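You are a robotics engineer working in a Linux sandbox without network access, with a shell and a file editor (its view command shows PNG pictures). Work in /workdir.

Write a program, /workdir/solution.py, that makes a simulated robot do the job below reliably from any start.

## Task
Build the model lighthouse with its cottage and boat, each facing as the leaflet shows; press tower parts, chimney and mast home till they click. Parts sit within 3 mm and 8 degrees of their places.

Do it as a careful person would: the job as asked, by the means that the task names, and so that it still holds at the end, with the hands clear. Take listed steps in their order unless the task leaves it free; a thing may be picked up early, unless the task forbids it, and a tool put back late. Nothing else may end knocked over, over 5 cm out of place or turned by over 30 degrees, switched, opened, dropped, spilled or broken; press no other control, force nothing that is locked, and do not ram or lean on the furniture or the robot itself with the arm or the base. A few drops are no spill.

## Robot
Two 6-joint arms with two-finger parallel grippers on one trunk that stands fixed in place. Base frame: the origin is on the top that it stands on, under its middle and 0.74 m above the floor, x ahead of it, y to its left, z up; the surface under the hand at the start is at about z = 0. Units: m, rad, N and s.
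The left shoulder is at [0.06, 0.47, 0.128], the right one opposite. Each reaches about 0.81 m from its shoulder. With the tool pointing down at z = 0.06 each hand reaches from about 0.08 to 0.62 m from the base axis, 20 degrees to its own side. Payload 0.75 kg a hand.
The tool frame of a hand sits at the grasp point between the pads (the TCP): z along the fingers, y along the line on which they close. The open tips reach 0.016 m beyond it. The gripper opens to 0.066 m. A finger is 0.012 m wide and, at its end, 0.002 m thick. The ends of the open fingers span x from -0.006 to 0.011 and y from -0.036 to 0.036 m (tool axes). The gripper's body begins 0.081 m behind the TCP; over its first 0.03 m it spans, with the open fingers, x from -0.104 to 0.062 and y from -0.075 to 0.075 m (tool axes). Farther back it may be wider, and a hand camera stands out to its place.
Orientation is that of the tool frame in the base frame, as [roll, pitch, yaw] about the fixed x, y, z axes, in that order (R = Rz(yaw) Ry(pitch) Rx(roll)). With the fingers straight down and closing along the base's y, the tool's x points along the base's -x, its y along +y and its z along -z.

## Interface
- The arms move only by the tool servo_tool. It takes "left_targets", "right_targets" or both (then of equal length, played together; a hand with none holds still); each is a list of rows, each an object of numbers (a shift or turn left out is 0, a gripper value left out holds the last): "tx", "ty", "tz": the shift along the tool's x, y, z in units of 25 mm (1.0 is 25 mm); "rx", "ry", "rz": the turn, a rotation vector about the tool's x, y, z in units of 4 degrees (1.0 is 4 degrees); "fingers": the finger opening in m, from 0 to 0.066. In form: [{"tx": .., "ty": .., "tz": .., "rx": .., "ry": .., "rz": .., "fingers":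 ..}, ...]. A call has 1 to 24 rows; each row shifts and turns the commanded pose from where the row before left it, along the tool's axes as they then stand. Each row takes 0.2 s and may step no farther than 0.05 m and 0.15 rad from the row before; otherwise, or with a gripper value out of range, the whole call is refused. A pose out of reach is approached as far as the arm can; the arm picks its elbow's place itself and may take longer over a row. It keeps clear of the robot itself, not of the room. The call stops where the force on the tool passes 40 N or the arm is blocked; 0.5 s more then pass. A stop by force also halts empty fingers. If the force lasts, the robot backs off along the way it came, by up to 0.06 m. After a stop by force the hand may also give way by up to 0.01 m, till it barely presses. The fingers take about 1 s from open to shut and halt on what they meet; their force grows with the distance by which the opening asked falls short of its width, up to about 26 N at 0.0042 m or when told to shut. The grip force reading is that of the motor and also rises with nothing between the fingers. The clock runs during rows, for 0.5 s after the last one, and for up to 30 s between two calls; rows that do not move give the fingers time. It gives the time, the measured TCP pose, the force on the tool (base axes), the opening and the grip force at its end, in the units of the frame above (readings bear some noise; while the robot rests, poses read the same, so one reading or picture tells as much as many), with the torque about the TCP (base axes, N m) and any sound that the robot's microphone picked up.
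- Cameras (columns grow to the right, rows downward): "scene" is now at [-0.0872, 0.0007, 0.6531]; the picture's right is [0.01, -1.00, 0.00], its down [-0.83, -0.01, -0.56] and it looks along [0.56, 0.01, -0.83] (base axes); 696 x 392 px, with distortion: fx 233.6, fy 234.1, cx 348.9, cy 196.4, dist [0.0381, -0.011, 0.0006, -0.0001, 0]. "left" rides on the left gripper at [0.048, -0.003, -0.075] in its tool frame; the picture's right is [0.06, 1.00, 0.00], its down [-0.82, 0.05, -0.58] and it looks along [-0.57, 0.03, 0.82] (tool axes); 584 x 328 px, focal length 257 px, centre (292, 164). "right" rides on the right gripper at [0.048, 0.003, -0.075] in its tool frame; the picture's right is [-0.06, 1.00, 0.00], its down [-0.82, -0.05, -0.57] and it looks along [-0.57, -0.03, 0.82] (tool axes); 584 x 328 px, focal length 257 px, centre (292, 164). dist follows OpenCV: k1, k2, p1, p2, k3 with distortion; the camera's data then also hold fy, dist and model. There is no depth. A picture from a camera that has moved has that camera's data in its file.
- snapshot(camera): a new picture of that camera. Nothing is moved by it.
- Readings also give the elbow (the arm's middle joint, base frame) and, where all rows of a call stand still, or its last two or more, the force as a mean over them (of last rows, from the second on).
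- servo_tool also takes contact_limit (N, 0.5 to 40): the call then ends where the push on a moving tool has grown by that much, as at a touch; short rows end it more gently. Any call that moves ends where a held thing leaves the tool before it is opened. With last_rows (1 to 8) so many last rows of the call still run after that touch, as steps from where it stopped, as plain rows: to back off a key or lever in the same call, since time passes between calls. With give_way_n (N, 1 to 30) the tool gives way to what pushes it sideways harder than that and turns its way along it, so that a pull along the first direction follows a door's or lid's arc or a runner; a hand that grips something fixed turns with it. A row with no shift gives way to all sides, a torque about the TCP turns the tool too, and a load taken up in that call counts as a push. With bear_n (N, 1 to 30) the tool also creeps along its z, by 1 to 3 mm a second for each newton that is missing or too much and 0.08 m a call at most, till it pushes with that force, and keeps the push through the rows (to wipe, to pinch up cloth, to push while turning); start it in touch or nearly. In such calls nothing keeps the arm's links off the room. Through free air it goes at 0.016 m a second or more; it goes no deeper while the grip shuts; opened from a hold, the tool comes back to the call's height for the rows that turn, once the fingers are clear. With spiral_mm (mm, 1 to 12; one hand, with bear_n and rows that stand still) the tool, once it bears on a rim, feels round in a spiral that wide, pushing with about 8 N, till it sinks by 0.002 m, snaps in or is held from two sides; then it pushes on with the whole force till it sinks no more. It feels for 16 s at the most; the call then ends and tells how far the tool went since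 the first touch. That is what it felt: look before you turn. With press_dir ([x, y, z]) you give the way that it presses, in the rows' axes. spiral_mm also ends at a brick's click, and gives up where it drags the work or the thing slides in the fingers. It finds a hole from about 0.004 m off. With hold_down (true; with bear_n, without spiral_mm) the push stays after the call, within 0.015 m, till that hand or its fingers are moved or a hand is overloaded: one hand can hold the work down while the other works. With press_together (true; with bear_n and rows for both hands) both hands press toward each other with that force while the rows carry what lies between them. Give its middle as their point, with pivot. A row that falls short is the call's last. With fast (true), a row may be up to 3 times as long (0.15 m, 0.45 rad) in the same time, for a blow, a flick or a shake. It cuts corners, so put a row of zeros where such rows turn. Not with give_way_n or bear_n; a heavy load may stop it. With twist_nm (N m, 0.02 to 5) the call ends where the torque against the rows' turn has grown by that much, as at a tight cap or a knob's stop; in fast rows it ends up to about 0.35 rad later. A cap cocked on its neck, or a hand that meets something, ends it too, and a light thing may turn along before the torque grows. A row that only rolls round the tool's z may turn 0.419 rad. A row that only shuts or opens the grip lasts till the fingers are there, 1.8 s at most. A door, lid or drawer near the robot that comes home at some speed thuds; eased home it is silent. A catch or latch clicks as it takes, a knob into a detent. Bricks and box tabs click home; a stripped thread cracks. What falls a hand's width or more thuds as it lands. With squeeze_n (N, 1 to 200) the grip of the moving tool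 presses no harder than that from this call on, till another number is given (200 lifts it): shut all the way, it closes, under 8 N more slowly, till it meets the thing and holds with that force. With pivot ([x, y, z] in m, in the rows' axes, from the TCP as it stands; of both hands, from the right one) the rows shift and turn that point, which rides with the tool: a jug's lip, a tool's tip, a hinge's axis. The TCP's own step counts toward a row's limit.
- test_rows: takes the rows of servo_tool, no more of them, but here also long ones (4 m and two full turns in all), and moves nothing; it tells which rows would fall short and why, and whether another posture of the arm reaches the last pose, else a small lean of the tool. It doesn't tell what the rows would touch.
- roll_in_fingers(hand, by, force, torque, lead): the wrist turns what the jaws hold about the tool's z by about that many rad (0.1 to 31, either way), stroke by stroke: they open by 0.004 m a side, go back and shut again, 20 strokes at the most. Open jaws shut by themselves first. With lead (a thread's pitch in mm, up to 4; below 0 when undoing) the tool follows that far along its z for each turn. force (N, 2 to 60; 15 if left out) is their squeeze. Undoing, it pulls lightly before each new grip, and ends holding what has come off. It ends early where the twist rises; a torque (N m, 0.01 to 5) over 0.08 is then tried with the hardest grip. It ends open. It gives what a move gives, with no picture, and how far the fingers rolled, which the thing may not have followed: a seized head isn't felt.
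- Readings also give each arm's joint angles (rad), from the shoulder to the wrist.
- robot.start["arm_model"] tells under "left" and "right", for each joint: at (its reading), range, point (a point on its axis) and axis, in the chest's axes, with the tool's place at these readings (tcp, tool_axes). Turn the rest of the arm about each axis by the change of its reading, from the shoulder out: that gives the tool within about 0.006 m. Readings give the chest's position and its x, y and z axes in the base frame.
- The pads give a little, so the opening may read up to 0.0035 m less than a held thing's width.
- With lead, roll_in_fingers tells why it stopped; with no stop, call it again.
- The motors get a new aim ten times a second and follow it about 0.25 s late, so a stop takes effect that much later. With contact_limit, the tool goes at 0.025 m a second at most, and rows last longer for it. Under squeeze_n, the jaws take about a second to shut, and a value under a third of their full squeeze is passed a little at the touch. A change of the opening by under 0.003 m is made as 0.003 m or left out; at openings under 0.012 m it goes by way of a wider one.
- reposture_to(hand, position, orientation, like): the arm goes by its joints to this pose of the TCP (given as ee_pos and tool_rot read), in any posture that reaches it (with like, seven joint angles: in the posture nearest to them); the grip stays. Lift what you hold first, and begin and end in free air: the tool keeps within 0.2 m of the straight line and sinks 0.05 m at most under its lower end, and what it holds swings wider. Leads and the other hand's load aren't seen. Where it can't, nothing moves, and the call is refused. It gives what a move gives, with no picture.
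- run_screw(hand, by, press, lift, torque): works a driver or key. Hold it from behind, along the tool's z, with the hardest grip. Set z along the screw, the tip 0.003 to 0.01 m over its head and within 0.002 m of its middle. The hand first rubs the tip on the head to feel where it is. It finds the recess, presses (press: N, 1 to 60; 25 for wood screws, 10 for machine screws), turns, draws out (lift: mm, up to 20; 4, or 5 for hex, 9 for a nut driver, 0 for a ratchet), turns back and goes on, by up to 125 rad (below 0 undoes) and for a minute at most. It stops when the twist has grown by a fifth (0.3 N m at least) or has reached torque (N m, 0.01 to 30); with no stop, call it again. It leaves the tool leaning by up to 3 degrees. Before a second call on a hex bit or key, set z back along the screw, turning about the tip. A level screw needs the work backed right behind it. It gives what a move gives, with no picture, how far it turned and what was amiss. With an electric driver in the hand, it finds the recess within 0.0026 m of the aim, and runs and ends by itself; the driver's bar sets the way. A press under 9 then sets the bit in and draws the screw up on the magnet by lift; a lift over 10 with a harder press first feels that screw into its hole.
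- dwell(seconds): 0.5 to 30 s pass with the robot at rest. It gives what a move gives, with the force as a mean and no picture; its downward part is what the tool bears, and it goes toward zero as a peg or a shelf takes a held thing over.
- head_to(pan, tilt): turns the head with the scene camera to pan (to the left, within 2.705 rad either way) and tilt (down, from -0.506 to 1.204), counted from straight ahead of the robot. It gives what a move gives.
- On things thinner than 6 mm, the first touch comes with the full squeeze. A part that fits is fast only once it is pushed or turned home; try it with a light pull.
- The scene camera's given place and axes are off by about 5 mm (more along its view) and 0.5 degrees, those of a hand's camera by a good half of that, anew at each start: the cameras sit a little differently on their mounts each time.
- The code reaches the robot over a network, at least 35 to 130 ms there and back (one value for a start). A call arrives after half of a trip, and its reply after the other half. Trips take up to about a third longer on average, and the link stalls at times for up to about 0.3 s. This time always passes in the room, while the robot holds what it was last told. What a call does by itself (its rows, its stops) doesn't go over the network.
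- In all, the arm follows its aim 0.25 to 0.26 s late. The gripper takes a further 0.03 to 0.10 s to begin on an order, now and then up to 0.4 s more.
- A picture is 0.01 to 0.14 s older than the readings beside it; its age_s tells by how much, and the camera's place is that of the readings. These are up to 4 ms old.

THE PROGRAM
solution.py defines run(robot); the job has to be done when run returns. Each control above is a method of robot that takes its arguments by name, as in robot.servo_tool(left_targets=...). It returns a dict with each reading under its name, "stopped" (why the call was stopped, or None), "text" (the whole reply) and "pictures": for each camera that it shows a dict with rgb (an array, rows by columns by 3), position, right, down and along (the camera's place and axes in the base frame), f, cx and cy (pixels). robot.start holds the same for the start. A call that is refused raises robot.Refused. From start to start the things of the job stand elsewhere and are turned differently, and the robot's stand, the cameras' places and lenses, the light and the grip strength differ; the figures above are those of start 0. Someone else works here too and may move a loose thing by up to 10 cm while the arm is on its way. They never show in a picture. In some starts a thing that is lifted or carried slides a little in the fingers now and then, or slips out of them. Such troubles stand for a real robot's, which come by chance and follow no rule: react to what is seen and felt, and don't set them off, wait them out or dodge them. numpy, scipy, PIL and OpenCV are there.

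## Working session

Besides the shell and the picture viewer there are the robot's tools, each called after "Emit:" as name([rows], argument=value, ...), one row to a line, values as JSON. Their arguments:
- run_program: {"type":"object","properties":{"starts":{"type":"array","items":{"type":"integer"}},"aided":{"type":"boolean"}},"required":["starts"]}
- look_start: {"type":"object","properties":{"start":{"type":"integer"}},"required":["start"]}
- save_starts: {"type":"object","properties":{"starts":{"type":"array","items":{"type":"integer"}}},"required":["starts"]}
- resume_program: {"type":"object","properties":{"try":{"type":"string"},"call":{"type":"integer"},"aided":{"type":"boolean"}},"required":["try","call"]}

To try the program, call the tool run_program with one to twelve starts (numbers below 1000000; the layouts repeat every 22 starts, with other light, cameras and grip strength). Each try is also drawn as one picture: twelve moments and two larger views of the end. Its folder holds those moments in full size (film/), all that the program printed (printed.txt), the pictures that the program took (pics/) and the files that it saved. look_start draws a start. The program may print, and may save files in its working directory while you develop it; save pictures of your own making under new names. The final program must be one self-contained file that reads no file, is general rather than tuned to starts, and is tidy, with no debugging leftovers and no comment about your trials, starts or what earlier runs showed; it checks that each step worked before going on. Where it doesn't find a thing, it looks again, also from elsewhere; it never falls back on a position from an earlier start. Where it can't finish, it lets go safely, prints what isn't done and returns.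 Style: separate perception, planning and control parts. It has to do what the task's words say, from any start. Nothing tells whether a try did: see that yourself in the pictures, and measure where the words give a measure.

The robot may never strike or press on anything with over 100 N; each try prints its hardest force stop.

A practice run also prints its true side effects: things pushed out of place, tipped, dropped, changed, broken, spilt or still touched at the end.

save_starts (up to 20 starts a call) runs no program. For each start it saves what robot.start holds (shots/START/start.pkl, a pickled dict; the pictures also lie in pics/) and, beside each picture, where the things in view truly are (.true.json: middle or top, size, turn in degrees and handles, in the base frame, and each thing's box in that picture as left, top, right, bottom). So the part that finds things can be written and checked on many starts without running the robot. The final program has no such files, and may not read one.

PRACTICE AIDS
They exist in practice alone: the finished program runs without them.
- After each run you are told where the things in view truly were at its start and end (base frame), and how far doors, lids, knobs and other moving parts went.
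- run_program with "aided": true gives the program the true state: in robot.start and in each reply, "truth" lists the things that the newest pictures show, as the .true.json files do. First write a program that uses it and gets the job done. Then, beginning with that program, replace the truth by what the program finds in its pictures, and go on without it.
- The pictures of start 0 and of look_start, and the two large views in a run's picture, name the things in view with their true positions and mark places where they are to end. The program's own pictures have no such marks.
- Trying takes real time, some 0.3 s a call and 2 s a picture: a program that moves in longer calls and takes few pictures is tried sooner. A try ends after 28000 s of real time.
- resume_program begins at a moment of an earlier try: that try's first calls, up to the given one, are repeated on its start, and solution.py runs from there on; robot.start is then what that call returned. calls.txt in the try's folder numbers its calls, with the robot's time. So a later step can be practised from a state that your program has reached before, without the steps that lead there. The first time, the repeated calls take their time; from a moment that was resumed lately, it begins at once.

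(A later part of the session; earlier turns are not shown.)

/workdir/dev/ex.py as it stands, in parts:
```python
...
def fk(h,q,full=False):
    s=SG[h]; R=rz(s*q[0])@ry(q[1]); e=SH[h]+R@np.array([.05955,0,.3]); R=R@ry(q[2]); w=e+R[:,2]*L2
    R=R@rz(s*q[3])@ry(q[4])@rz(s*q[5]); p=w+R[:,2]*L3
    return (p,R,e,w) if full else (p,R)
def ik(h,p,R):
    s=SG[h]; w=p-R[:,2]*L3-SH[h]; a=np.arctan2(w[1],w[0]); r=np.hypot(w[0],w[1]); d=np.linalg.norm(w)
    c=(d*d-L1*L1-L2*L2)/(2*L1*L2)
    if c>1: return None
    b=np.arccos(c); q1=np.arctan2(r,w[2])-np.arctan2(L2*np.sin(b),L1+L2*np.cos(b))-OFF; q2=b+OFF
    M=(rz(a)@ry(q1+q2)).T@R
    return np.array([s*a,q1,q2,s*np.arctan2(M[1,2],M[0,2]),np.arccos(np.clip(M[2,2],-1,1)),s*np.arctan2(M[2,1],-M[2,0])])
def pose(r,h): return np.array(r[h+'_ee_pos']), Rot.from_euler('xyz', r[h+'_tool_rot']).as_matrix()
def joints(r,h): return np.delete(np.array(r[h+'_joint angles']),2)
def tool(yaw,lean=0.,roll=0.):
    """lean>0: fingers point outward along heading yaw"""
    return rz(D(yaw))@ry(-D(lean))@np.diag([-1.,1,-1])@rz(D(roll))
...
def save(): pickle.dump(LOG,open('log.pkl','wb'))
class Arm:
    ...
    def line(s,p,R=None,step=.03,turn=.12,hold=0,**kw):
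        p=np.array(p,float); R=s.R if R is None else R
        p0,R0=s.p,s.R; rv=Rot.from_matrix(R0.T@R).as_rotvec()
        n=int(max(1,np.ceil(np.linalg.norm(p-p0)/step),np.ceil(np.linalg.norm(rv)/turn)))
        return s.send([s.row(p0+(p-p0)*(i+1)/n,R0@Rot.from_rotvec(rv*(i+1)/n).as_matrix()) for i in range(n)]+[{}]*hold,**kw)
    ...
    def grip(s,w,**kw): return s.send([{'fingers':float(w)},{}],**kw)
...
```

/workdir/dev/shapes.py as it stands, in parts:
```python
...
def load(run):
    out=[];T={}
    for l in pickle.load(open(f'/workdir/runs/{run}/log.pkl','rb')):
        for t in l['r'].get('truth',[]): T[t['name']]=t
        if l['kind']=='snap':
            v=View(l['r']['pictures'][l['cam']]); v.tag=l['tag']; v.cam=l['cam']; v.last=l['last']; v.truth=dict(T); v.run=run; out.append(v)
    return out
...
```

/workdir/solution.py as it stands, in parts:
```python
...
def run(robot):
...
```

```bash
cd /workdir && ls start0 start0/pics runs/004_start0 runs/004_start0/pics | head -80; cat start0/pics/000_scene.true.json 2>/dev/null | head -c 3000; cat shots/0/pics/000_scene.true.json | head -c 6000; cat dev/t3.py; cat solution.py
```

```text
runs/004_start0:
calls.txt
film
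film.png
pics
printed.txt
solution.py

runs/004_start0/pics:
000_left.json
000_left.png
000_right.json
000_right.png
000_scene.json
000_scene.png
002_left.json
002_left.png
007_right.json
007_right.png
009_right.json
009_right.png
012_right.json
012_right.png
014_right.json
014_right.png
016_right.json
016_right.png
017_scene.json
017_scene.png

start0:
pics

start0/pics:
000_left.json
000_left.png
000_right.json
000_right.png
000_scene.json
000_scene.png
{"time_s": 0.0, "things": [{"name": "model island", "centre": [0.52, -0.01, 0.02], "size": [0.24, 0.15, 0.04], "yaw": 90.0, "tilt": 0, "foot_top_z": [0.0, 0.04], "box": [324, 141, 392, 173]}, {"name": "model beacon", "centre": [0.637, -0.3, 0.02], "size": [0.015, 0.015, 0.026], "yaw": 91.0, "tilt": 0, "foot_top_z": [0.007, 0.033]}, {"name": "model cottage", "centre": [0.396, 0.059, 0.018], "size": [0.052, 0.034, 0.035], "yaw": -36.0, "tilt": 0, "foot_top_z": [0.0, 0.035], "box": [329, 173, 347, 192]}, {"name": "cottage roof", "centre": [0.422, 0.295, 0.023], "size": [0.056, 0.04, 0.038], "yaw": -12.0, "tilt": 0, "foot_top_z": [0.004, 0.042], "box": [262, 166, 280, 184]}, {"name": "model fishing boat", "centre": [0.528, 0.366, 0.018], "size": [0.072, 0.028, 0.027], "yaw": -128.0, "tilt": 0, "foot_top_z": [0.004, 0.031], "box": [248, 146, 264, 160]}, {"name": "wheelhouse", "centre": [0.603, 0.241, 0.014], "size": [0.02, 0.02, 0.02], "yaw": -98.0, "tilt": 0, "foot_top_z": [0.004, 0.024], "box": [289, 136, 296, 143]}, {"name": "tower foot", "centre": [0.441, -0.23, 0.028], "size": [0.057, 0.057, 0.048], "yaw": 76.0, "tilt": 0, "foot_top_z": [0.004, 0.052], "box": [412, 161, 431, 180]}, {"name": "wide red tower ring", "centre": [0.538, -0.384, 0.026], "size": [0.053, 0.053, 0.044], "yaw": 91.0, "tilt": 0, "foot_top_z": [0.004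, 0.048], "box": [450, 144, 468, 158]}, {"name": "wide white tower ring", "centre": [0.631, -0.223, 0.026], "size": [0.048, 0.048, 0.044], "yaw": 91.0, "tilt": 0, "foot_top_z": [0.004, 0.048], "box": [405, 125, 418, 141]}, {"name": "narrow red tower ring", "centre": [0.532, -0.299, 0.026], "size": [0.043, 0.043, 0.044], "yaw": 91.0, "tilt": 0, "foot_top_z": [0.004, 0.048], "box": [428, 144, 443, 159]}, {"name": "narrow white tower ring", "centre": [0.638, -0.378, 0.026], "size": [0.038, 0.038, 0.044], "yaw": 91.0, "tilt": 0, "foot_top_z": [0.004, 0.048], "box": [445, 124, 454, 138]}, {"name": "tower gallery", "centre": [0.438, -0.385, 0.015], "size": [0.054, 0.054, 0.022], "yaw": 91.0, "tilt": 0, "foot_top_z": [0.004, 0.026], "box": [457, 164, 475, 178]}, {"name": "lantern glass", "centre": [0.437, -0.305, 0.023], "size": [0.031, 0.031, 0.038], "yaw": 91.0, "tilt": 0, "foot_top_z": [0.004, 0.042], "box": [437, 164, 450, 177]}, {"name": "lantern dome", "centre": [0.536, -0.219, 0.024], "size": [0.038, 0.038, 0.04], "yaw": 91.0, "tilt": 0, "foot_top_z": [0.004, 0.044], "box": [408, 145, 419, 156]}, {"name": "model chimney", "centre": [0.684, 0.086, 0.007], "size": [0.013, 0.013, 0.016], "yaw": -141.0, "tilt": 90, "foot_top_z": [0.0, 0.013]}, {"name": "model mast", "centre": [0.627, 0.204, 0.036], "size": [0.012, 0.012, 0.064], "yaw": 89.0, "tilt": 0, "foot_top_z": [0.004, 0.068]}]}from shapes import *
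import ex
from scipy.optimize import least_squares
Vs=[v for v in load('006_start0')+load('005_start0') if v.cam!='scene' and v.tag not in('fingers','hand')]
for v,(T,q) in zip(Vs,pickle.load(open('cams.pkl','rb'))): v.T=T; v.q=q
def grav(h,q):
    def U(q):
        p,R,e,w=ex.fk(h,q,True); S=ex.SH[h]
        return 9.81*(.8*(S+.7*(e-S))[2]+.32*(e+.35*(w-e))[2]+.41*(e+.83*(w-e))[2]+.12*(w+R[:,2]*.046)[2]+.6*(w+R[:,2]*.11-R[:,0]*.025)[2])
    return np.array([(U(q+d)-U(q-d))/2e-4 for d in np.eye(6)*1e-4])
for h in('left','right'):
    S=[v for v in Vs if v.cam==h and v.q>.8 and 'island' in v.tag]
    for i,v in enumerate(S): v.j=ex.joints(v.last,h); v.g=grav(h,v.j); v.s=np.sign(v.j-ex.joints(S[i-1].last,h))
    for mode in('off','grav','sign','both','sgrav','geo'):
        def res(x):
            out=[]
            for v in S:
                q=v.j; W=tool_of(v); C=inv(W)@v.T0; W0=frame(*ex.fk(h,q)); dq=x[:6].copy()
                if mode in('grav','both','geo'): dq+=x[12:18]*v.g
                if mode in('sign','both'): dq+=x[18:24]*v.s
                if mode=='sgrav': dq+=x[18:24]*np.tanh(v.g/.02)
                Wt=frame(*ex.fk(h,q+dq))@inv(W0)@W
                if mode=='geo': Wt=nudge(Wt,np.r_[x[18:21],0,0,0]); Wt=frame(ex.SH[h],Rot.from_rotvec(x[21:24]).as_matrix())@frame(-ex.SH[h])@Wt
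                d=diff(v.T,Wt@nudge(C,x[6:12])); out.append(np.r_[d[:3]*1e3,np.degrees(d[3:])*4])
            return np.r_[np.ravel(out),x[6:9]/.003,x[9:12]/.005,x[12:]/.05]
        r=least_squares(res,np.zeros(24)); print(h,mode,np.degrees(r.x[:6]).round(1),(r.x[6:9]*1e3).round(1),np.degrees(r.x[9:12]).round(1),np.degrees(r.x[12:]).round(2),'rms',(r.fun[:-18].reshape(-1,6).std(0)/[1,1,1,4,4,4]).round(2))
    print(S[0].g,np.std([v.g for v in S],0))
import sys; sys.path.insert(0,'/workdir/dev')
from ex import *
def run(robot):
    R=Arm(robot,'right'); R.quiet=True
    def rep(t,r):
        p,Q=pose(r,'right'); print(t,'cmd',np.round((R.p-p0)*1000,1),'meas',np.round((p-p0)*1000,1),'rot',np.round(np.degrees(Rot.from_matrix(Q@R.R.T).as_rotvec()),1),'F',r['right_contact_force'],r['time'],r['stopped'] or '')
    p0=np.array([.52,-.12,.15]); R.line([.42,-.33,.2]); rep('go',R.go(p0,tool(38,35)))
    for i in range(2): rep('zero',R.send([{}]*3))
    rep('dwell',robot.dwell(seconds=3))
    for i in range(6): rep('z-1',R.line(R.p+[0,0,-.001]))
    for i in range(10): rep('z+1',R.line(R.p+[0,0,.001]))
    for i in range(4): rep('z+3',R.line(R.p+[0,0,.003]))
    for i in range(4): rep('z-3',R.line(R.p+[0,0,-.003]))
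    for i in range(4): rep('x+1',R.line(R.p+[.001,0,0]))
    for i in range(7): rep('x-1',R.line(R.p+[-.001,0,0]))
    rep('up30',R.line(R.p+[0,0,.03])); rep('zero',R.send([{}]*5))
    rep('dn30',R.line(R.p+[0,0,-.03])); rep('zero',R.send([{}]*5))
    rep('up30 slow',R.line(R.p+[0,0,.03],step=.002)); rep('dn30 slow',R.line(R.p+[0,0,-.03],step=.002))
    rep('up30 lim',R.line(R.p+[0,0,.03],contact_limit=10)); rep('dn30 lim',R.line(R.p+[0,0,-.03],contact_limit=10))
    save()
```

View /workdir/start0/pics/000_scene.png

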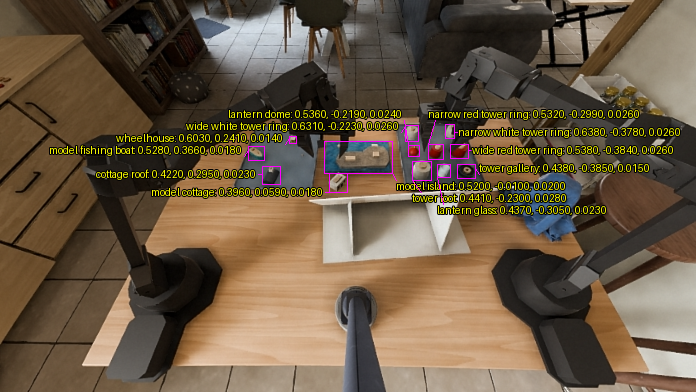

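```bash
cd /workdir && cat up.py && python3 up.py 1.4 2 r runs/004_start0/pics/002_left.png runs/004_start0/pics/007_right.png runs/004_start0/pics/009_right.png runs/004_start0/pics/012_right.png runs/004_start0/pics/014_right.png runs/004_start0/pics/016_right.png; cat runs/004_start0/solution.py; cat runs/004_start0/printed.txt
```

```text
import cv2,sys,numpy as np
# usage: up.py scale cols [r] files...
a=sys.argv[1:]; s=float(a[0]); c=int(a[1]); a=a[2:]; rot=False
if a[0]=='r': rot=True; a=a[1:]
ims=[]
for f in a:
    crop=None
    if ':' in f: f,crop=f.split(':'); crop=[int(x) for x in crop.split(',')]
    im=cv2.imread(f)
    if crop: im=im[crop[1]:crop[3],crop[0]:crop[2]]
    if rot: im=im[::-1,::-1]
    ims.append(cv2.resize(im,None,fx=s,fy=s,interpolation=cv2.INTER_CUBIC if s>1 else cv2.INTER_AREA))
H=max(i.shape[0] for i in ims);W=max(i.shape[1] for i in ims)
ims=[np.pad(i,((0,H-i.shape[0]),(0,W-i.shape[1]),(0,0))) for i in ims]
while len(ims)%c: ims.append(ims[0]*0)
cv2.imwrite('/workdir/pics/a.png',np.vstack([np.hstack(ims[i:i+c]) for i in range(0,len(ims),c)]))
import numpy as np, os, sys, time, pickle
from scipy.spatial.transform import Rotation as Rot

def pose(r, h):
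    return np.array(r[h+'_ee_pos']), Rot.from_euler('xyz', r[h+'_tool_rot']).as_matrix()

def down(yaw, lean=0.0):
    return Rot.from_euler('z', yaw, degrees=True).as_matrix() @ Rot.from_euler('y', lean, degrees=True).as_matrix() @ np.diag([-1., 1, -1])

class Arm:
    def __init__(s, robot, h):
        s.robot, s.h = robot, h
        s.p, s.R = pose(robot.start, h)
    def rows(s, p, R, step=0.03, turn=0.12):
        rv = Rot.from_matrix(s.R.T @ R).as_rotvec()
        n = int(max(1, np.ceil(np.linalg.norm(p - s.p)/step), np.ceil(np.linalg.norm(rv)/turn)))
        out = []
        d = (p - s.p)/n
        for i in range(n):
            t = s.R.T @ d / 0.025; w = np.degrees(rv/n)/4
            out.append(dict(tx=t[0], ty=t[1], tz=t[2], rx=w[0], ry=w[1], rz=w[2]))
            s.p = s.p + d; s.R = s.R @ Rot.from_rotvec(rv/n).as_matrix()
        return [{k: float(v) for k, v in o.items()} for o in out]
    def go(s, p, R, **kw):
        rows = s.rows(np.array(p, float), R)
        for i in range(0, len(rows), 24):
            r = s.robot.servo_tool(**{s.h+'_targets': rows[i:i+24]}, **kw)
        q, Q = pose(r, s.h)
        print(s.h, 'cmd', np.round(s.p, 4), 'err', np.round((q-s.p)*1000, 1), np.round(np.degrees(Rot.from_matrix(Q@s.R.T).as_rotvec()), 2), r['stopped'], r[s.h+'_joint angles'], r[s.h+'_contact_force'], list(r['pictures']))
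        return r

def run(robot):
    print(os.getcwd(), [a for a in dir(robot) if not a.startswith('__')])
    print(robot.start.keys())
    L, R = Arm(robot, 'left'), Arm(robot, 'right')
    r = L.go([0.45, 0.3, 0.25], down(0))
    print(r['text'])
    r = robot.snapshot(camera='left'); print(r['text'], r.keys())
    R.go([0.45, -0.2, 0.25], down(0))
    R.go([0.45, -0.2, 0.25], down(90))
    R.go([0.45, -0.2, 0.25], down(179))
    robot.snapshot(camera='right')
    R.go([0.42, -0.13, 0.2], down(179, -15))
    robot.snapshot(camera='right')
    R.go([0.40, -0.25, 0.17], down(179, -15))
    robot.snapshot(camera='right')
    R.go([0.40, -0.15, 0.17], down(179, -15))
    robot.snapshot(camera='right')
    R.go([0.40, -0.05, 0.17], down(179, -15))
    robot.snapshot(camera='right')
    robot.snapshot(camera='scene')
/workdir/runs/004_start0 ['Refused', '_answer', '_n', 'start']
dict_keys(['stopped', 'text', 'time', 'left_ee_pos', 'left_tool_rot', 'left_contact_force', 'left_wrist_torque', 'left_opening', 'left_finger_force', 'left_joint angles', 'left_elbow', 'right_ee_pos', 'right_tool_rot', 'right_contact_force', 'right_wrist_torque', 'right_opening', 'right_finger_force', 'right_joint angles', 'right_elbow', 'chest position', 'chest axes', 'head pan, tilt', 'truth', 'pictures', 'arm_model'])
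left cmd [0.45 0.3  0.25] err [  2.2   2.1 -10.4] [0.09 1.43 0.2 ] None [0.4, 0.257, 0.0, 1.194, 0.009, 1.716, 0.405] [0.2, -0.3, -6.4] []
time: 2.4
left_ee_pos: [0.4522, 0.3021, 0.2396]
left_tool_rot: [3.14, -0.025, -3.138]
left_contact_force: [0.2, -0.3, -6.4]
left_wrist_torque: [-0.05, -0.26, 0.03]
left_opening: 0.066
left_finger_force: 0.1
left_joint angles: [0.4, 0.257, 0.0, 1.194, 0.009, 1.716, 0.405]
left_elbow: [0.1829, 0.4182, 0.4032]
right_ee_pos: [0.3603, -0.2108, 0.2178]
right_tool_rot: [-3.128, -0.007, -3.138]
right_contact_force: [-0.5, 0.3, 0.1]
right_wrist_torque: [0.07, 0.04, 0.02]
right_opening: 0.066
right_finger_force: 0.1
right_joint angles: [0.716, 0.136, 0.0, 1.433, -0.005, 1.587, 0.71]
right_elbow: [0.1349, -0.4051, 0.4171]
left joints allow a turn about the tool's z of: [3.316, -2.618]
chest position: [0.0, 0.0001, 0.1282]
chest axes: [[1.0, 0.0, 0.0], [0.0, 1.0, 0.0], [0.0, 0.0, 1.0]]
head pan, tilt: [0.01, 0.981]
taken dict_keys(['stopped', 'text', 'taken', 'truth', 'pictures'])
right cmd [ 0.45 -0.2   0.25] err [ 0.4 -0.9  0.8] [ 0.09 -0.17  0.02] None [0.604, 0.449, 0.0, 0.859, 0.0, 1.831, 0.602] [-11.7, -8.5, -6.2] []
right cmd [ 0.45 -0.2   0.25] err [ 0.1 -0.6 -2. ] [-0.11  0.49 -0.41] None [0.604, 0.457, 0.0, 0.855, 0.003, 1.84, -0.962] [-10.2, -6.0, -7.3] []
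right cmd [ 0.45 -0.2   0.25] err [ 0.1  0.4 -0.2] [0.1  0.28 0.03] None [0.604, 0.457, 0.0, 0.848, 0.005, 1.838, -2.519] [3.2, 3.0, 3.1] []
right cmd [ 0.42 -0.13  0.2 ] err [0.8 1.  1.3] [ 0.31 -0.22  0.34] None [0.689, 0.737, 0.0, 0.548, 0.19, 2.044, -2.372] [-14.6, -12.7, -7.4] []
right cmd [ 0.4  -0.25  0.17] err [ 1.1  4.6 -5.6] [-0.18  0.82 -0.03] None [0.515, 0.342, 0.0, 1.344, 0.138, 1.696, -2.606] [12.0, 8.0, 2.1] []
right cmd [ 0.4  -0.15  0.17] err [ 0.3 -1.   1.6] [ 0.08 -0.28  0.06] None [0.682, 0.534, 0.0, 1.005, 0.169, 1.796, -2.423] [-11.1, -8.9, -3.3] []
right cmd [ 0.4  -0.05  0.17] err [  2.4 -23.4   0.7] [ 0.02 -0.39 -0.21] None [0.789, 0.937, 0.0, 0.271, 0.213, 2.101, -2.241] [1.6, 0.8, 2.2] []
```

View /workdir/pics/a.png

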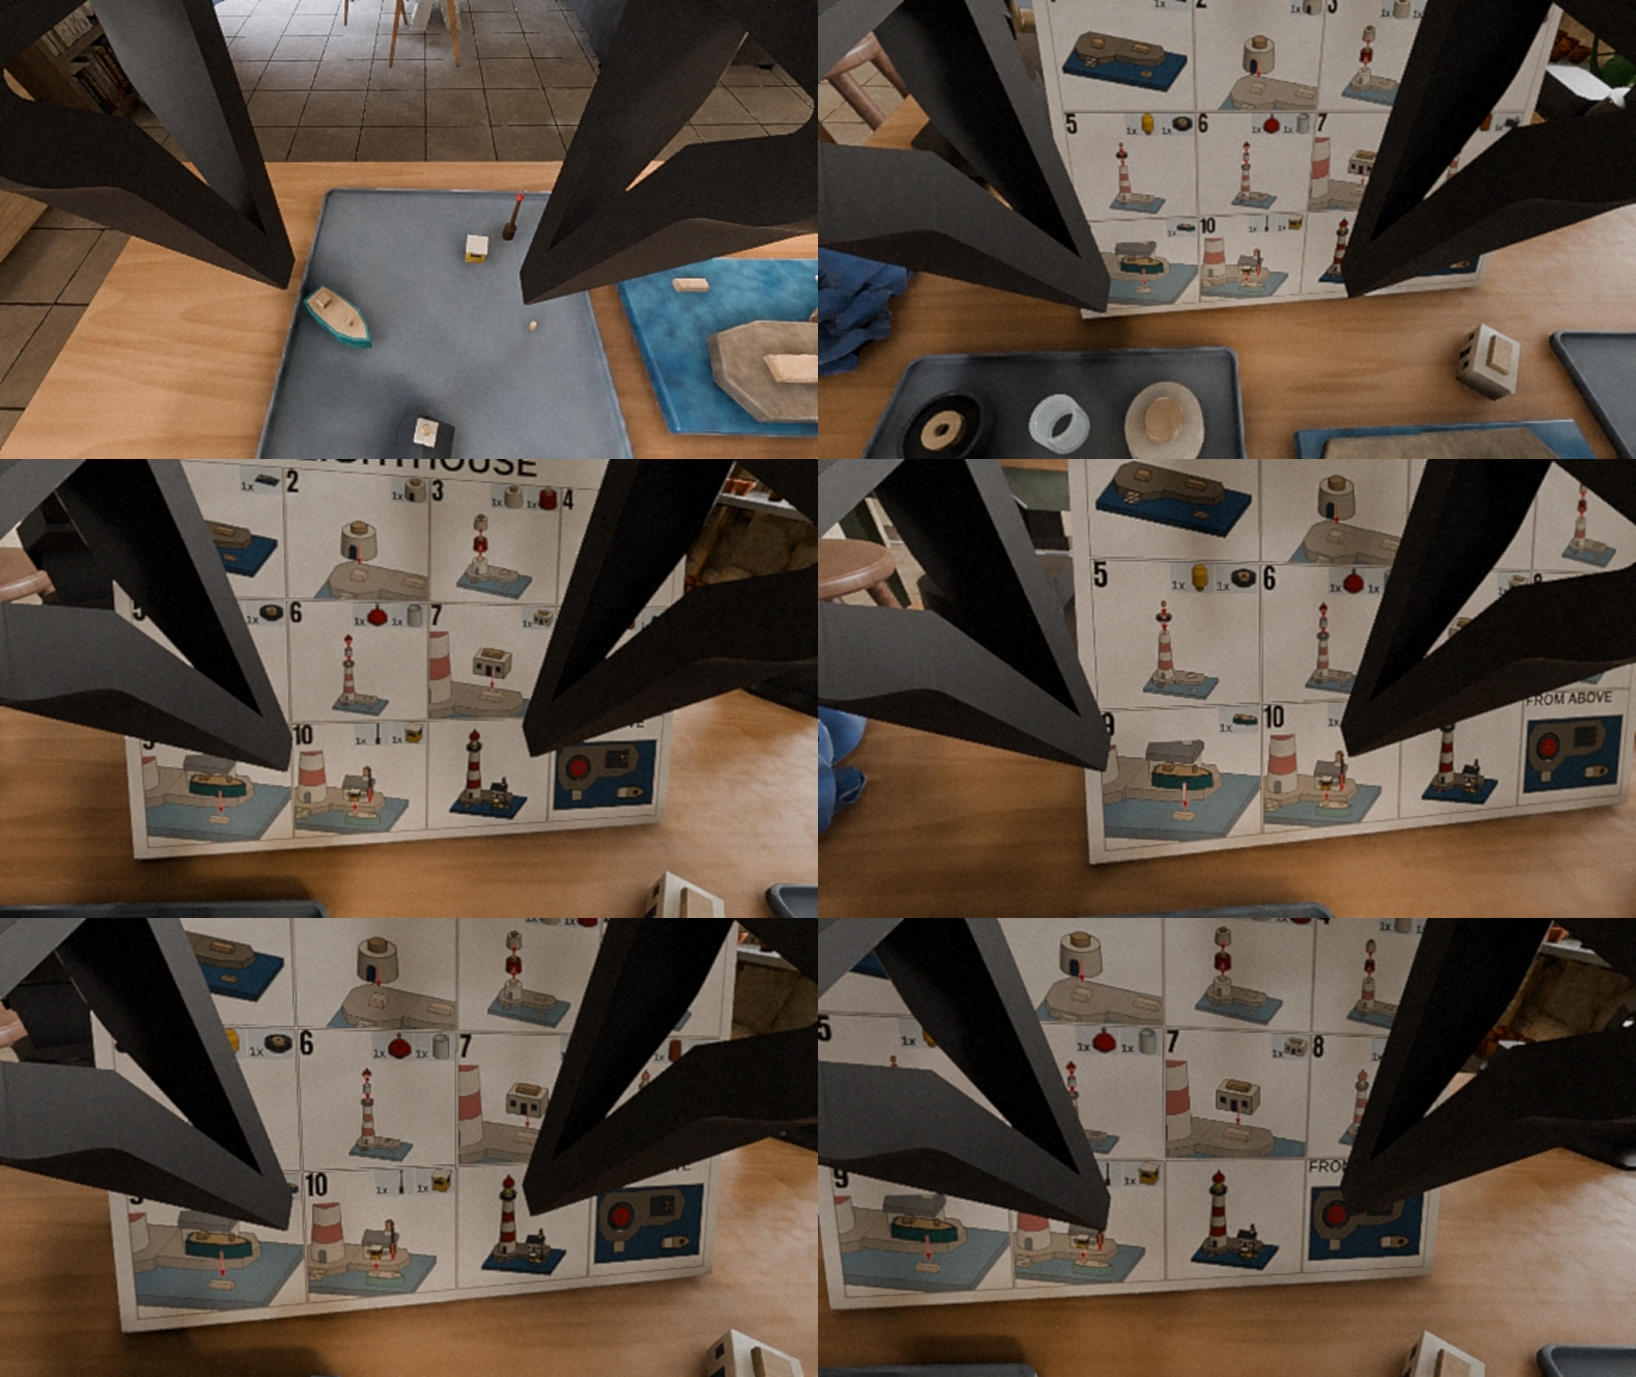

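```bash
cd /workdir/dev && cat > t6.py <<'E'
from ex import *
def J(h,q):
    p,R=fk(h,q); out=[]
    for d in np.eye(6)*1e-5:
        p2,R2=fk(h,q+d); out.append(np.r_[p2-p,Rot.from_matrix(R2@R.T).as_rotvec()]/1e-5)
    return np.array(out).T
E=[];T=[]
for run in('007_start0','006_start0','005_start0'):
  for l in pickle.load(open(f'/workdir/runs/{run}/log.pkl','rb')):
    if l['kind']!='move': continue
    h=l['hand']; r=l['r']; q=ik(h,*pose(r,h)); c=ik(h,*l['cmd'])
    if c is None or q is None: continue
    t=J(h,q).T@np.r_[r[h+'_contact_force'],r[h+'_wrist_torque']]
    if run[:3]=='007': print(np.round(c*1000-[0,0,0,0,0,0]).astype(int),np.round((c-q)*1000,1),np.round(t,2),r['time'])
    if abs(c-q).max()<.06: E.append(c-q);T.append(t)
E=np.array(E);T=np.array(T)
for j in range(6):
    k=np.polyfit(E[:,j],T[:,j],1); print(j,k,np.std(np.polyval(k,E[:,j])-T[:,j]),E[:,j].std())
E
python3 t6.py; cat ../runs/007_start0/printed.txt | head -60
```

```text
[ 375  101 1539   -8 1514  372] [-0.2 -2.1  1.  -5.6 -2.1 -1.9] [ 0.46 -0.9  -1.97  0.17 -0.67  0.  ] 1.6
[ 647  398 1401   14  732  -23] [ -1.8  17.7 -28.7   2.4   2.1  -6.1] [ 0.65  0.96  3.46  0.05  2.2  -0.06] 3.8
[ 647  398 1401   14  732  -23] [ -1.8  17.5 -29.2   2.3   5.8  -6. ] [-0.01  0.01  2.72 -0.03  1.97 -0.  ] 5.0
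[ 647  398 1401   14  732  -23] [ -1.8  17.5 -29.2   2.3   5.8  -6. ] [-0.32  0.53  3.1  -0.08  2.08 -0.  ] 6.2
[ 647  399 1403   14  729  -23] [ -1.9  13.2 -24.7   2.4   3.6  -6.2] [ 0.33  0.46  3.    0.03  2.05 -0.03] 10.6
[ 647  400 1405   14  726  -23] [ -1.8  13.2 -22.3   2.4   3.3  -6.2] [ 0.21 -0.21  2.84 -0.03  2.11 -0.05] 11.4
[ 647  401 1407   14  723  -23] [ -1.8  12.7 -20.5   2.3   2.   -6.1] [ 0.56 -0.12  2.58  0.03  1.95 -0.06] 12.1
[ 647  402 1409   14  720  -24] [ -1.3  11.6 -16.8   1.9  -0.7  -5.4] [ 0.11  0.48  3.24 -0.05  2.21 -0.04] 12.9
[ 647  402 1411   14  717  -24] [ -0.4  10.9 -16.4  -1.8  -0.4  -1.9] [-0.24  0.06  2.79 -0.14  2.03 -0.05] 13.7
[ 647  403 1413   14  714  -24] [ -0.5   9.5 -13.9  -1.8   0.5  -2. ] [ 0.89 -0.01  2.27  0.16  1.71 -0.02] 14.5
[ 647  402 1411   14  717  -24] [ -0.5   8.5 -15.7  -3.6   3.3   1. ] [ 0.66  0.01  2.77  0.08  1.93 -0.03] 15.3
[ 647  402 1409   14  720  -24] [ -0.8   6.9 -13.4  -3.4   6.6   0.7] [ 0.04  0.97  3.52 -0.04  1.97 -0.01] 16.1
[ 647  401 1407   14  723  -23] [ -0.3   6.4 -12.2  -3.9   5.9   1.5] [-0.62  0.63  3.   -0.15  1.68  0.  ] 16.8
[ 647  400 1405   14  726  -23] [ -0.5   5.5 -11.8  -3.7   6.4   1.1] [ 0.48  1.29  3.51  0.09  1.84 -0.01] 17.6
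[ 647  399 1403   14  729  -23] [ -0.4   4.2 -11.9  -3.7   3.9   1.2] [-0.44  1.22  3.03 -0.07  1.54  0.04] 18.4
[ 647  398 1401   14  732  -23] [ -1.    4.1 -10.2  -3.2   4.2   0.3] [ 0.21  1.17  3.29  0.03  1.73 -0.02] 19.2
[ 647  398 1398   14  735  -23] [ -1.    3.4 -12.2  -3.2   6.9   0.4] [0.06 1.31 3.29 0.04 1.7  0.02] 20.0
[ 647  397 1396   14  738  -23] [-0.8  1.9 -9.9 -3.4  6.   0.6] [0.   1.43 2.7  0.06 1.27 0.05] 20.8
[ 647  396 1394   14  741  -23] [ -0.9   0.9 -11.2  -3.2   6.4   0.4] [-0.54  0.98  1.7  -0.11  0.69  0.02] 21.6
[ 647  395 1392   14  744  -23] [ -1.5   0.8 -10.   -2.7   5.3  -0.5] [-0.1   1.27  3.23 -0.01  1.67  0.01] 22.3
[ 647  393 1385   13  753  -23] [ -1.1  -0.4 -12.7  -3.    6.2   0. ] [-0.17  1.52  3.07  0.01  1.49  0.06] 23.1
[ 647  391 1378   13  762  -23] [-1.6 -2.7 -9.1 -2.5  4.9 -0.8] [ 0.26  1.59  3.    0.04  1.45 -0.01] 23.9
[ 647  389 1371   13  771  -23] [-0.7 -7.  -0.2 -4.7 -0.8  3.1] [-0.18  1.52  2.99 -0.08  1.49 -0.01] 24.7
[ 647  387 1364   13  780  -22] [-1.8 -7.9 -4.4 -3.   3.5  0.2] [-0.1   1.7   2.84  0.04  1.32  0.05] 25.5
[ 647  389 1371   13  771  -23] [-1.4 -5.8  2.7 -4.1 -3.8  2.2] [-0.41 -0.09  0.08 -0.01  0.24  0.07] 26.3
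[ 647  391 1378   13  762  -23] [-1.6 -4.1  5.6 -2.5 -3.3 -0.9] [ 0.03 -1.39 -2.12  0.09 -0.92  0.06] 27.0
[ 647  393 1385   13  753  -23] [-1.1 -1.6  7.2 -1.3 -3.4 -2.9] [-0.58 -0.86 -1.6  -0.04 -0.69  0.06] 27.8
[ 647  395 1392   14  744  -23] [-0.8  0.2  7.  -0.7 -4.1 -4. ] [-0.21 -2.17 -2.26 -0.05 -0.77 -0.02] 28.6
[ 646  398 1387   15  745  -25] [-2.1  2.9  2.7  0.4 -2.4 -5.8] [-0.09 -1.43 -1.53 -0.13 -0.5  -0.07] 29.4
[ 645  401 1383   16  747  -27] [-4.   5.2 -0.9  4.1 -1.1 -9.3] [ 0.02 -1.41 -0.35 -0.09  0.33 -0.07] 30.2
[ 643  403 1379   17  749  -29] [-4.3  7.8 -9.1 -0.4  3.4 -4.6] [ 0.53  0.22  2.15  0.03  1.47 -0.04] 31.0
[ 642  406 1374   18  750  -30] [ -5.9   6.3 -10.6   1.    2.5  -6.9] [ 0.23  0.34  3.21 -0.04  2.09 -0.06] 31.8
[ 643  403 1379   17  749  -29] [-4.6  4.1 -7.3 -0.1  3.3 -5. ] [ 0.84  0.73  3.64  0.11  2.2  -0.06] 32.5
[ 645  401 1383   16  747  -27] [-3.3  1.3 -3.1 -1.1  2.  -3.2] [ 0.12  0.18  1.95 -0.01  1.23 -0.02] 33.3
[ 646  398 1387   15  745  -25] [-2.1 -1.9  2.2 -2.2 -0.2 -1.5] [ 0.29 -1.2  -1.17  0.09 -0.3   0.01] 34.1
[ 647  395 1392   14  744  -23] [-0.6 -4.8  4.5 -3.4  1.4  0.7] [-0.44 -1.43 -2.08 -0.09 -0.84  0.02] 34.9
[ 649  393 1396   12  742  -21] [ 0.7 -6.7  4.  -4.6  2.7  2.6] [-0.15 -0.52 -1.68  0.07 -0.91  0.08] 35.7
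[ 650  390 1400   11  741  -19] [ 1.9 -9.5  7.6 -5.6 -0.   4.4] [-0.42 -0.9  -2.31 -0.01 -1.24  0.06] 36.5
[ 651  387 1405   10  739  -17] [  3.2 -12.3   6.1  -4.9  -0.7   3.3] [-0.06 -0.93 -3.    0.06 -1.67  0.03] 37.2
[ 651  368 1332    9  830  -16] [  1.8 -19.4 -13.6  -3.3   8.1   0.9] [-0.51  2.32  0.96 -0.06 -0.16  0.02] 38.0
[ 651  368 1332    9  830  -16] [  1.8 -19.1 -12.3  -3.2   6.5   0.9] [-0.37  2.89  1.46  0.   -0.04  0.05] 39.8
[ 651  387 1405   10  739  -17] [ 2.6 -0.4 14.6 -1.5 -7.   0.1] [ 0.32 -1.95 -1.35 -0.01 -0.22 -0.06] 40.6
[ 651  387 1405   10  739  -17] [ 2.1 -1.1 12.5  0.6 -4.3 -3.5] [-0.19 -2.6  -1.91 -0.12 -0.41 -0.05] 42.1
[ 651  368 1332    9  830  -16] [  0.1 -20.5  -9.8  -2.    7.5  -1.4] [ 0.02  2.62  1.14  0.03 -0.19  0.02] 45.7
[ 651  387 1405   10  739  -17] [ 0.5 -1.2  0.2  2.  -0.9 -5.6] [ 0.32 -1.2  -1.15  0.02 -0.25 -0.03] 49.3
[ 651  368 1332    9  830  -16] [  1.  -19.7  -2.2  -5.7   0.9   5.1] [ 0.64  2.47  1.97  0.1   0.46 -0.03] 51.1
[ 651  387 1405   10  739  -17] [  2.3  -0.9  61.3  -7.1 -80.4   4.9] [-0.3   0.1  -0.6   0.   -0.31  0.07] 52.3
0 [-13.9441   0.0049] 0.7891608188846061 0.0032853972433082987
1 [-24.1532   0.5127] 1.0235218084915718 0.012926621421935729
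2 [-154.5711    0.1223] 1.9755121061447518 0.011636838345536502
3 [-2.0138  0.0018] 0.18960734954715033 0.008690150652590054
4 [76.874   0.3891] 1.802587702687865 0.0069559654644774085
5 [ 0.5406 -0.0055] 0.046608706519115146 0.008228936527286951
go cmd [ 0. -0. -0.] meas [-5.8 -3.5 -1.2] rot [-0.3  0.4 -0.2] F [-9.3, -5.7, -1.7] 3.8 
zero cmd [ 0. -0. -0.] meas [-5.4 -3.2 -1.1] rot [-0.1  0.3 -0.2] F [-8.4, -6.4, 0.0] 5.0 
zero cmd [ 0. -0. -0.] meas [-5.4 -3.2 -1.1] rot [-0.1  0.3 -0.2] F [-8.1, -6.9, -0.9] 6.2 
dwell cmd [ 0. -0. -0.] meas [-5.4 -3.2 -1.1] rot [-0.1  0.3 -0.2] F [-9.7, -6.6, -0.7] 9.8 
z-1 cmd [ 0. -0. -1.] meas [-4.8 -2.7 -3. ] rot [-0.2  0.4 -0.2] F [-8.6, -5.9, -0.7] 10.6 
z-1 cmd [ 0. -0. -2.] meas [-4.4 -2.4 -3.1] rot [-0.1  0.3 -0.2] F [-9.5, -6.8, 0.4] 11.4 
z-1 cmd [ 0. -0. -3.] meas [-4.2 -2.3 -3.8] rot [-0.1  0.3 -0.2] F [-8.8, -5.5, 0.4] 12.1 
z-1 cmd [ 0. -0. -4.] meas [-3.7 -2.2 -4.2] rot [-0.1  0.3 -0.2] F [-9.1, -6.7, -0.7] 12.9 
z-1 cmd [ 0. -0. -5.] meas [-3.6 -2.1 -5.4] rot [-0.1  0.4 -0.1] F [-8.2, -6.8, 0.1] 13.7 
z-1 cmd [ 0. -0. -6.] meas [-3.  -1.6 -6.1] rot [-0.   0.3 -0.1] F [-7.9, -4.1, 0.3] 14.5 
z+1 cmd [ 0. -0. -5.] meas [-3.1 -1.4 -6.1] rot [-0.   0.3  0. ] F [-9.4, -5.7, -0.1] 15.3 
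z+1 cmd [ 0. -0. -4.] meas [-2.3 -0.6 -4.7] rot [0.1 0.1 0. ] F [-9.3, -7.0, -2.4] 16.1 
z+1 cmd [ 0. -0. -3.] meas [-2.  -0.7 -3.6] rot [0.1 0.1 0. ] F [-7.8, -7.3, -1.9] 16.8 
z+1 cmd [ 0. -0. -2.] meas [-1.9 -0.5 -2.9] rot [0.1 0.1 0. ] F [-9.1, -5.9, -3.1] 17.6 
z+1 cmd [ 0. -0. -1.] meas [-2.2 -0.8 -3. ] rot [-0.   0.3  0. ] F [-6.8, -6.1, -2.9] 18.4 
z+1 cmd [ 0. -0. -0.] meas [-2.  -0.3 -1.3] rot [0.1 0.2 0. ] F [-8.4, -6.0, -2.9] 19.2 
z+1 cmd [ 0. -0.  1.] meas [-2.  -0.3 -1.2] rot [0.1 0.2 0. ] F [-7.9, -5.9, -3.1] 20.0 
z+1 cmd [ 0. -0.  2.] meas [-1.6 -0.1 -0.2] rot [0.1 0.2 0. ] F [-5.7, -4.3, -3.2] 20.8 
z+1 cmd [ 0. -0.  3.] meas [-1.8 -0.2 -0.3] rot [-0.   0.3  0. ] F [-3.0, -3.4, -2.4] 21.6 
z+1 cmd [ 0. -0.  4.] meas [-1.9  0.1  1. ] rot [-0.   0.3  0. ] F [-7.7, -6.1, -3.1] 22.3 
z+3 cmd [ 0. -0.  7.] meas [-2.1 -0.3  2.3] rot [-0.1  0.4  0. ] F [-6.6, -5.3, -3.5] 23.1 
z+3 cmd [ 0. -0. 10.] meas [-1.7  0.3  5.3] rot [-0.1  0.4  0. ] F [-6.6, -4.5, -3.6] 23.9 
z+3 cmd [ 0. -0. 13.] meas [-0.6  0.9  8.8] rot [-0.1  0.5  0.1] F [-6.3, -5.2, -3.5] 24.7 
z+3 cmd [ 0. -0. 16.] meas [-1.   1.1 10. ] rot [-0.2  0.5  0.1] F [-5.5, -4.4, -3.8] 25.5 
z-3 cmd [ 0. -0. 13.] meas [-0.7  1.2 10.3] rot [-0.1  0.4  0.1] F [0.2, -0.7, 0.6] 26.3 
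z-3 cmd [ 0. -0. 10.] meas [-0.1  1.5  9.5] rot [0.1 0.2 0. ] F [3.9, 3.1, 3.1] 27.0 
z-3 cmd [ 0. -0.  7.] meas [0.4 1.3 8.6] rot [ 0.2  0.  -0.1] F [4.1, 1.9, 2.2] 27.8 
z-3 cmd [ 0. -0.  4.] meas [0.4 1.  6.5] rot [ 0.2 -0.  -0.1] F [2.9, 1.7, 4.4] 28.6 
x+1 cmd [ 1. -0.  4.] meas [0.4 1.  6.5] rot [ 0.2 -0.  -0.1] F [2.0, 1.3, 3.0] 29.4 
x+1 cmd [ 2. -0.  4.] meas [0.5 1.1 6.5] rot [ 0.2 -0.1 -0.2] F [-1.8, -1.4, 2.8] 30.2 
x+1 cmd [ 3. -0.  4.] meas [0.1 1.  5.2] rot [0.2 0.  0. ] F [-6.9, -4.1, -0.6] 31.0 
x+1 cmd [ 4. -0.  4.] meas [0.3 1.3 3.6] rot [0.1 0.2 0. ] F [-9.9, -7.1, -1.2] 31.8 
x-1 cmd [ 3. -0.  4.] meas [0.4 1.4 3.8] rot [0.1 0.1 0. ] F [-11.1, -6.7, -2.1] 32.5 
x-1 cmd [ 2. -0.  4.] meas [0.4 1.4 3.7] rot [0.1 0.1 0. ] F [-6.1, -4.4, -0.8] 33.3 
x-1 cmd [ 1. -0.  4.] meas [0.5 1.5 3.8] rot [0.1 0.1 0. ] F [1.0, 1.4, 2.6] 34.1 
x-1 cmd [ 0. -0.  4.] meas [0.6 1.5 3.2] rot [0.2 0.1 0. ] F [4.2, 2.3, 3.2] 34.9 
x-1 cmd [-1. -0.  4.] meas [0.1 1.1 2.1] rot [0.1 0.1 0. ] F [4.5, 3.2, 1.4] 35.7 
x-1 cmd [-2. -0.  4.] meas [-0.2  0.9  1.6] rot [0.1 0.2 0. ] F [6.0, 3.7, 2.1] 36.5 
x-1 cmd [-3. -0.  4.] meas [-1.   0.  -0.7] rot [-0.1  0.4 -0.1] F [7.8, 5.8, 2.3] 37.2 
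up30 cmd [-3. -0. 34.] meas [-3.1 -0.8 18.2] rot [-0.7  1.2 -0.1] F [2.6, 0.8, -4.2] 38.0 
zero cmd [-3. -0. 34.] meas [-3.1 -0.8 18.7] rot [-0.7  1.2 -0.1] F [2.0, 0.7, -5.4] 39.8 
dn30 cmd [-3. -0.  4.] meas [-0.5  0.3  8.9] rot [ 0.3 -0.3 -0.2] F [-0.2, 0.5, 3.8] 40.6 
zero cmd [-3. -0.  4.] meas [-0.5  0.3  8. ] rot [ 0.3 -0.3 -0.3] F [0.7, 0.1, 5.0] 42.1 
up30 slow cmd [-3. -0. 34.] meas [-3.   0.3 19. ] rot [-0.7  1.1 -0.1] F [2.0, 1.6, -4.9] 45.7 
dn30 slow cmd [-3. -0.  4.] meas [-2.7 -0.5  3.3] rot [-0.   0.1 -0.3] F [0.9, 1.4, 2.7] 49.3 
up30 lim cmd [-3. -0. 34.] meas [-2.6  0.6 21.9] rot [-0.6  1.   0.1] F [-1.7, 0.1, -4.9] 51.1 
r [ 0.517 -0.12   0.154] err [ 0.4  0.1 15.4] [-0.5  1.1  0.1] stopped in row 1 (right hand): the force on the tool changed by as much as was asked; the commanded pose now lies on the row's line, as far along as the tool got [ 0.65  0.39  1.34  0.02  0.82 -0.02] [2.7, 1.5, 0.5] 0.066
dn30 lim cmd [-3. -0.  4.] meas [-2.6  0.1 19.4] rot [-0.5  1.1  0.1] F [2.7, 1.5, 0.5] 52.3 stopped in row 1 (right hand): the force on the tool changed by as much as was asked; the commanded pose now lies on the row's line, as far along as the tool got
```

```bash
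cd /workdir && cat > solution.py <<'E'
import sys; sys.path.insert(0,'/workdir/dev')
from ex import *
def run(robot):
    h='right'
    R=Arm(robot,h); R.quiet=True
    def rep(t,r):
        q=ik(h,*pose(r,h)); c=ik(h,R.p,R.R); print(t,np.round((q-q0)*1000,1),np.round((c-q)*1000,1),r['right_contact_force'],r['right_wrist_torque'],r['time'],r['stopped'] or '')
    def repost(p,Q,q=None):
        q=ik(h,p,Q) if q is None else q
        r=robot.reposture_to(hand=h,position=[float(v) for v in p],orientation=[float(v) for v in Rot.from_matrix(Q).as_euler('xyz')],like=[float(v) for v in np.insert(q,2,0)])
        R.p,R.R=p,Q; print('REPOST',q,joints(r,h),r['time'],r['text'][:200].replace('\n','|'),'...',r['text'][-100:].replace('\n','|')); return r
    R.line([.42,-.33,.2])
    print(robot.test_rows(right_targets=[{'tz':.1}])['text']); r=robot.test_rows(right_targets=[{'tx':-30}]); print(r.keys(),r['text'])
    for p0,Q0 in((np.array([.52,-.12,.15]),tool(38,35)),(np.array([.58,-.08,.27]),tool(37,55))):
        r=repost(p0,Q0); q0=ik(h,p0,Q0); rep('at',r)
        for k in list(range(1,7))+list(range(5,-8,-1))+list(range(-6,4)):
            rep('step %d'%k,R.line(*fk(h,q0+k*np.array([.002,.005,.005,.003,.003,.003]))))
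    p0,Q0=np.array([.55,-.47,.10]),tool(0,0)
    q=ik(h,np.array([.45,-.4,.15]),tool(10,60)); q[3]-=np.pi*np.sign(q[3]); q[5]-=np.pi*np.sign(q[5]); q[4]*=-1
    repost(np.array([.45,-.4,.15]),tool(10,60),q)
    for dz in(.02,.02,.02): r=R.line(R.p+[0,0,dz]); print(joints(r,h),pose(r,h)[0]-R.p)
    r=R.line(R.p+[.1,0,.05]); print(joints(r,h),pose(r,h)[0]-R.p)
    r=R.line(R.p+[0,.03,0]); print(joints(r,h),pose(r,h)[0]-R.p)
    for p0,Q0 in((np.array([.62,-.53,.03]),tool(-6,30)),(np.array([.62,-.53,.03]),tool(20,30))):
        repost(p0+[0,0,.1],Q0); R.grip(0); q0=ik(h,p0,Q0); rep('at',R.line(p0))
        for k in range(16):
            r=R.line(R.p+[0,0,-.005],hold=2); rep('press',r)
            if r['stopped'] or r['right_contact_force'][2]>28: break
        R.line(R.p+[0,0,.15])
    save()
E
```

```text
(no output)
```

Emit:
run_program(starts=[0], aided=true)

```text
start 0: the program ran to its end; ended at 84 s after 89 calls; force stops 1, the hardest at 48 N; side effects: none; picture: runs/008_start0/film.png
truly, at the start (base frame, m): model island middle [0.52, -0.01, 0.02], turned 90.0 degrees; model beacon middle [0.637, -0.3, 0.02], turned 91.0 degrees; model cottage middle [0.396, 0.059, 0.018], turned -36.0 degrees; cottage roof middle [0.422, 0.295, 0.023], turned -12.0 degrees; model fishing boat middle [0.528, 0.366, 0.018], turned -128.0 degrees; wheelhouse middle [0.603, 0.241, 0.014], turned -98.0 degrees; tower foot middle [0.441, -0.23, 0.028], turned 76.0 degrees; wide red tower ring middle [0.538, -0.384, 0.026], turned 91.0 degrees; wide white tower ring middle [0.631, -0.223, 0.026], turned 91.0 degrees; narrow red tower ring middle [0.532, -0.299, 0.026], turned 91.0 degrees; narrow white tower ring middle [0.638, -0.378, 0.026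], turned 91.0 degrees; tower gallery middle [0.438, -0.385, 0.015], turned 91.0 degrees; lantern glass middle [0.437, -0.305, 0.023], turned 91.0 degrees; lantern dome middle [0.536, -0.219, 0.024], turned 91.0 degrees; model chimney middle [0.684, 0.086, 0.007], turned -141.0 degrees; model mast middle [0.627, 0.204, 0.036], turned 89.0 degrees
truly, at the end (base frame, m): model island middle [0.52, -0.01, 0.02], turned 90.0 degrees; model beacon middle [0.637, -0.3, 0.02], turned 91.0 degrees; model cottage middle [0.396, 0.059, 0.018], turned -36.0 degrees; cottage roof middle [0.422, 0.295, 0.023], turned -12.0 degrees; model fishing boat middle [0.528, 0.366, 0.018], turned -128.0 degrees; wheelhouse middle [0.603, 0.241, 0.014], turned -98.0 degrees; tower foot middle [0.441, -0.23, 0.028], turned 76.0 degrees; wide red tower ring middle [0.538, -0.384, 0.026], turned 91.0 degrees; wide white tower ring middle [0.631, -0.223, 0.026], turned 91.0 degrees; narrow red tower ring middle [0.532, -0.299, 0.026], turned 91.0 degrees; narrow white tower ring middle [0.638, -0.378, 0.026], turned 91.0 degrees; tower gallery middle [0.438, -0.385, 0.015], turned 91.0 degrees; lantern glass middle [0.437, -0.305, 0.023], turned 91.0 degrees; lantern dome middle [0.536, -0.219, 0.024], turned 91.0 degrees; model chimney middle [0.684, 0.086, 0.007], turned -141.0 degrees; model mast middle [0.627, 0.204, 0.036], turned 89.0 degrees
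  2.3] [1.7, -0.3, 4.2] [-0.04, 0.26, 0.03] 63.2 
press [-4.3 12.1  4.1  1.6 -0.6 -1.8] [  4.3  -3.6  -0.   -1.5 -12.    1.8] [1.4, -0.6, 3.6] [-0.03, 0.24, 0.03] 64.4 
press [ -3.3  13.6  11.5  -3.4 -14.5   5.2] [  3.3   3.7  -3.8   3.6 -10.5  -5.3] [-1.4, -0.3, 12.6] [0.0, 0.51, 0.01] 65.6 
press [ -3.7  13.   14.1  -1.4 -18.5   1.3] [  3.7  13.1  -2.9   1.6 -18.9  -1.5] [-10.7, 0.5, 19.9] [0.13, 0.67, -0.03] 66.8 
press [ -3.7  10.7  21.5   0.9 -30.6  -0.7] [  3.7  24.6  -7.1  -0.6 -19.1   0.4] [-14.0, 1.5, 23.9] [0.08, 0.76, 0.03] 68.0 
press [ -2.5  12.3  22.6  -1.1 -43.3   4.7] [  2.5  32.2  -5.3   1.4 -18.5  -5. ] [-18.9, 2.0, 28.6] [0.03, 0.79, -0.01] 69.2 
REPOST [-0.1993  0.4486  1.3562  0.3372  0.9073 -0.6992] [-0.201  0.456  1.37   0.333  0.908 -0.7  ] 72.0 time: 72.0|left_ee_pos: [0.3422, 0.0852, 0.2167]|left_tool_rot: [3.128, -0.009, 3.136]|left_contact_force: [3.5, -5.0, 3.2]|left_wrist_torque: [0.18, 0.18, -0.04]|left_opening: 0.066|left_finger_force ... .1282]|chest axes: [[1.0, 0.0, 0.0], [0.0, 1.0, 0.0], [0.0, 0.0, 1.0]]|head pan, tilt: [0.01, 0.981]
at [-1.8  6.8 -3.1 -4.4 11.1 -2.1] [  1.8  -6.8   3.1   4.4 -11.1   2.1] [1.3, -0.3, 4.6] [-0.01, 0.2, 0.09] 74.4 
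press [-2.1 14.7  3.7  4.1 -4.8 -9.4] [ 2.1 -6.4  0.4  2.8 -6.4  0.7] [1.5, -0.3, 4.5] [0.01, 0.28, 0.13] 75.6 
press [ -2.2  21.5   8.1  10.1 -15.3 -16.4] [ 2.2 -4.8 -0.2  4.  -6.9 -1.3] [1.6, 0.1, 3.7] [0.03, 0.27, 0.16] 76.8 
press [ -2.6  24.5  11.5  17.8 -21.4 -21.1] [  2.6   0.8  -0.1   3.7 -11.6  -5.7] [-2.5, -0.2, 11.1] [0.04, 0.4, 0.17] 77.9 
press [ -4.1  24.1  15.8  29.1 -26.4 -28.3] [  4.1  10.   -1.1  -0.1 -17.4  -7.8] [-9.4, -0.4, 19.2] [0.12, 0.59, 0.18] 79.1 
press [ -4.5  23.1  19.9  36.2 -33.4 -32.6] [  4.5  19.9  -2.3   0.6 -20.9 -12.9] [-13.7, 0.7, 24.0] [0.12, 0.66, 0.16] 80.3 
press [ -3.8  23.6  21.8  42.3 -43.3 -37.7] [  3.8  28.5  -1.6   2.5 -21.4 -17.5] [-18.5, 1.0, 26.9] [0.1, 0.67, 0.15] 81.5 
r [ 0.62  -0.53  -0.005] err [-1.  -0.5 19.7] [ 1.  -0.6 -0.4] stopped in row 3 (right hand): the force on the tool passed its limit at 48 N (the readings are from after the stop); the commanded pose is now the measured one [-0.21  0.6   1.52  0.5   0.61 -0.9 ] [-2.1, 1.3, 0.6] 0.0
press [ -7.3  21.6  26.1  63.1 -44.2 -56.7] [  7.3  39.8  -3.4 -10.  -30.8  -8.4] [-2.1, 1.3, 0.6] [-0.04, 0.07, 0.07] 82.6 stopped in row 3 (right hand): the force on the tool passed its limit at 48 N (the readings are from after the stop); the commanded pose is now the measured one
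```

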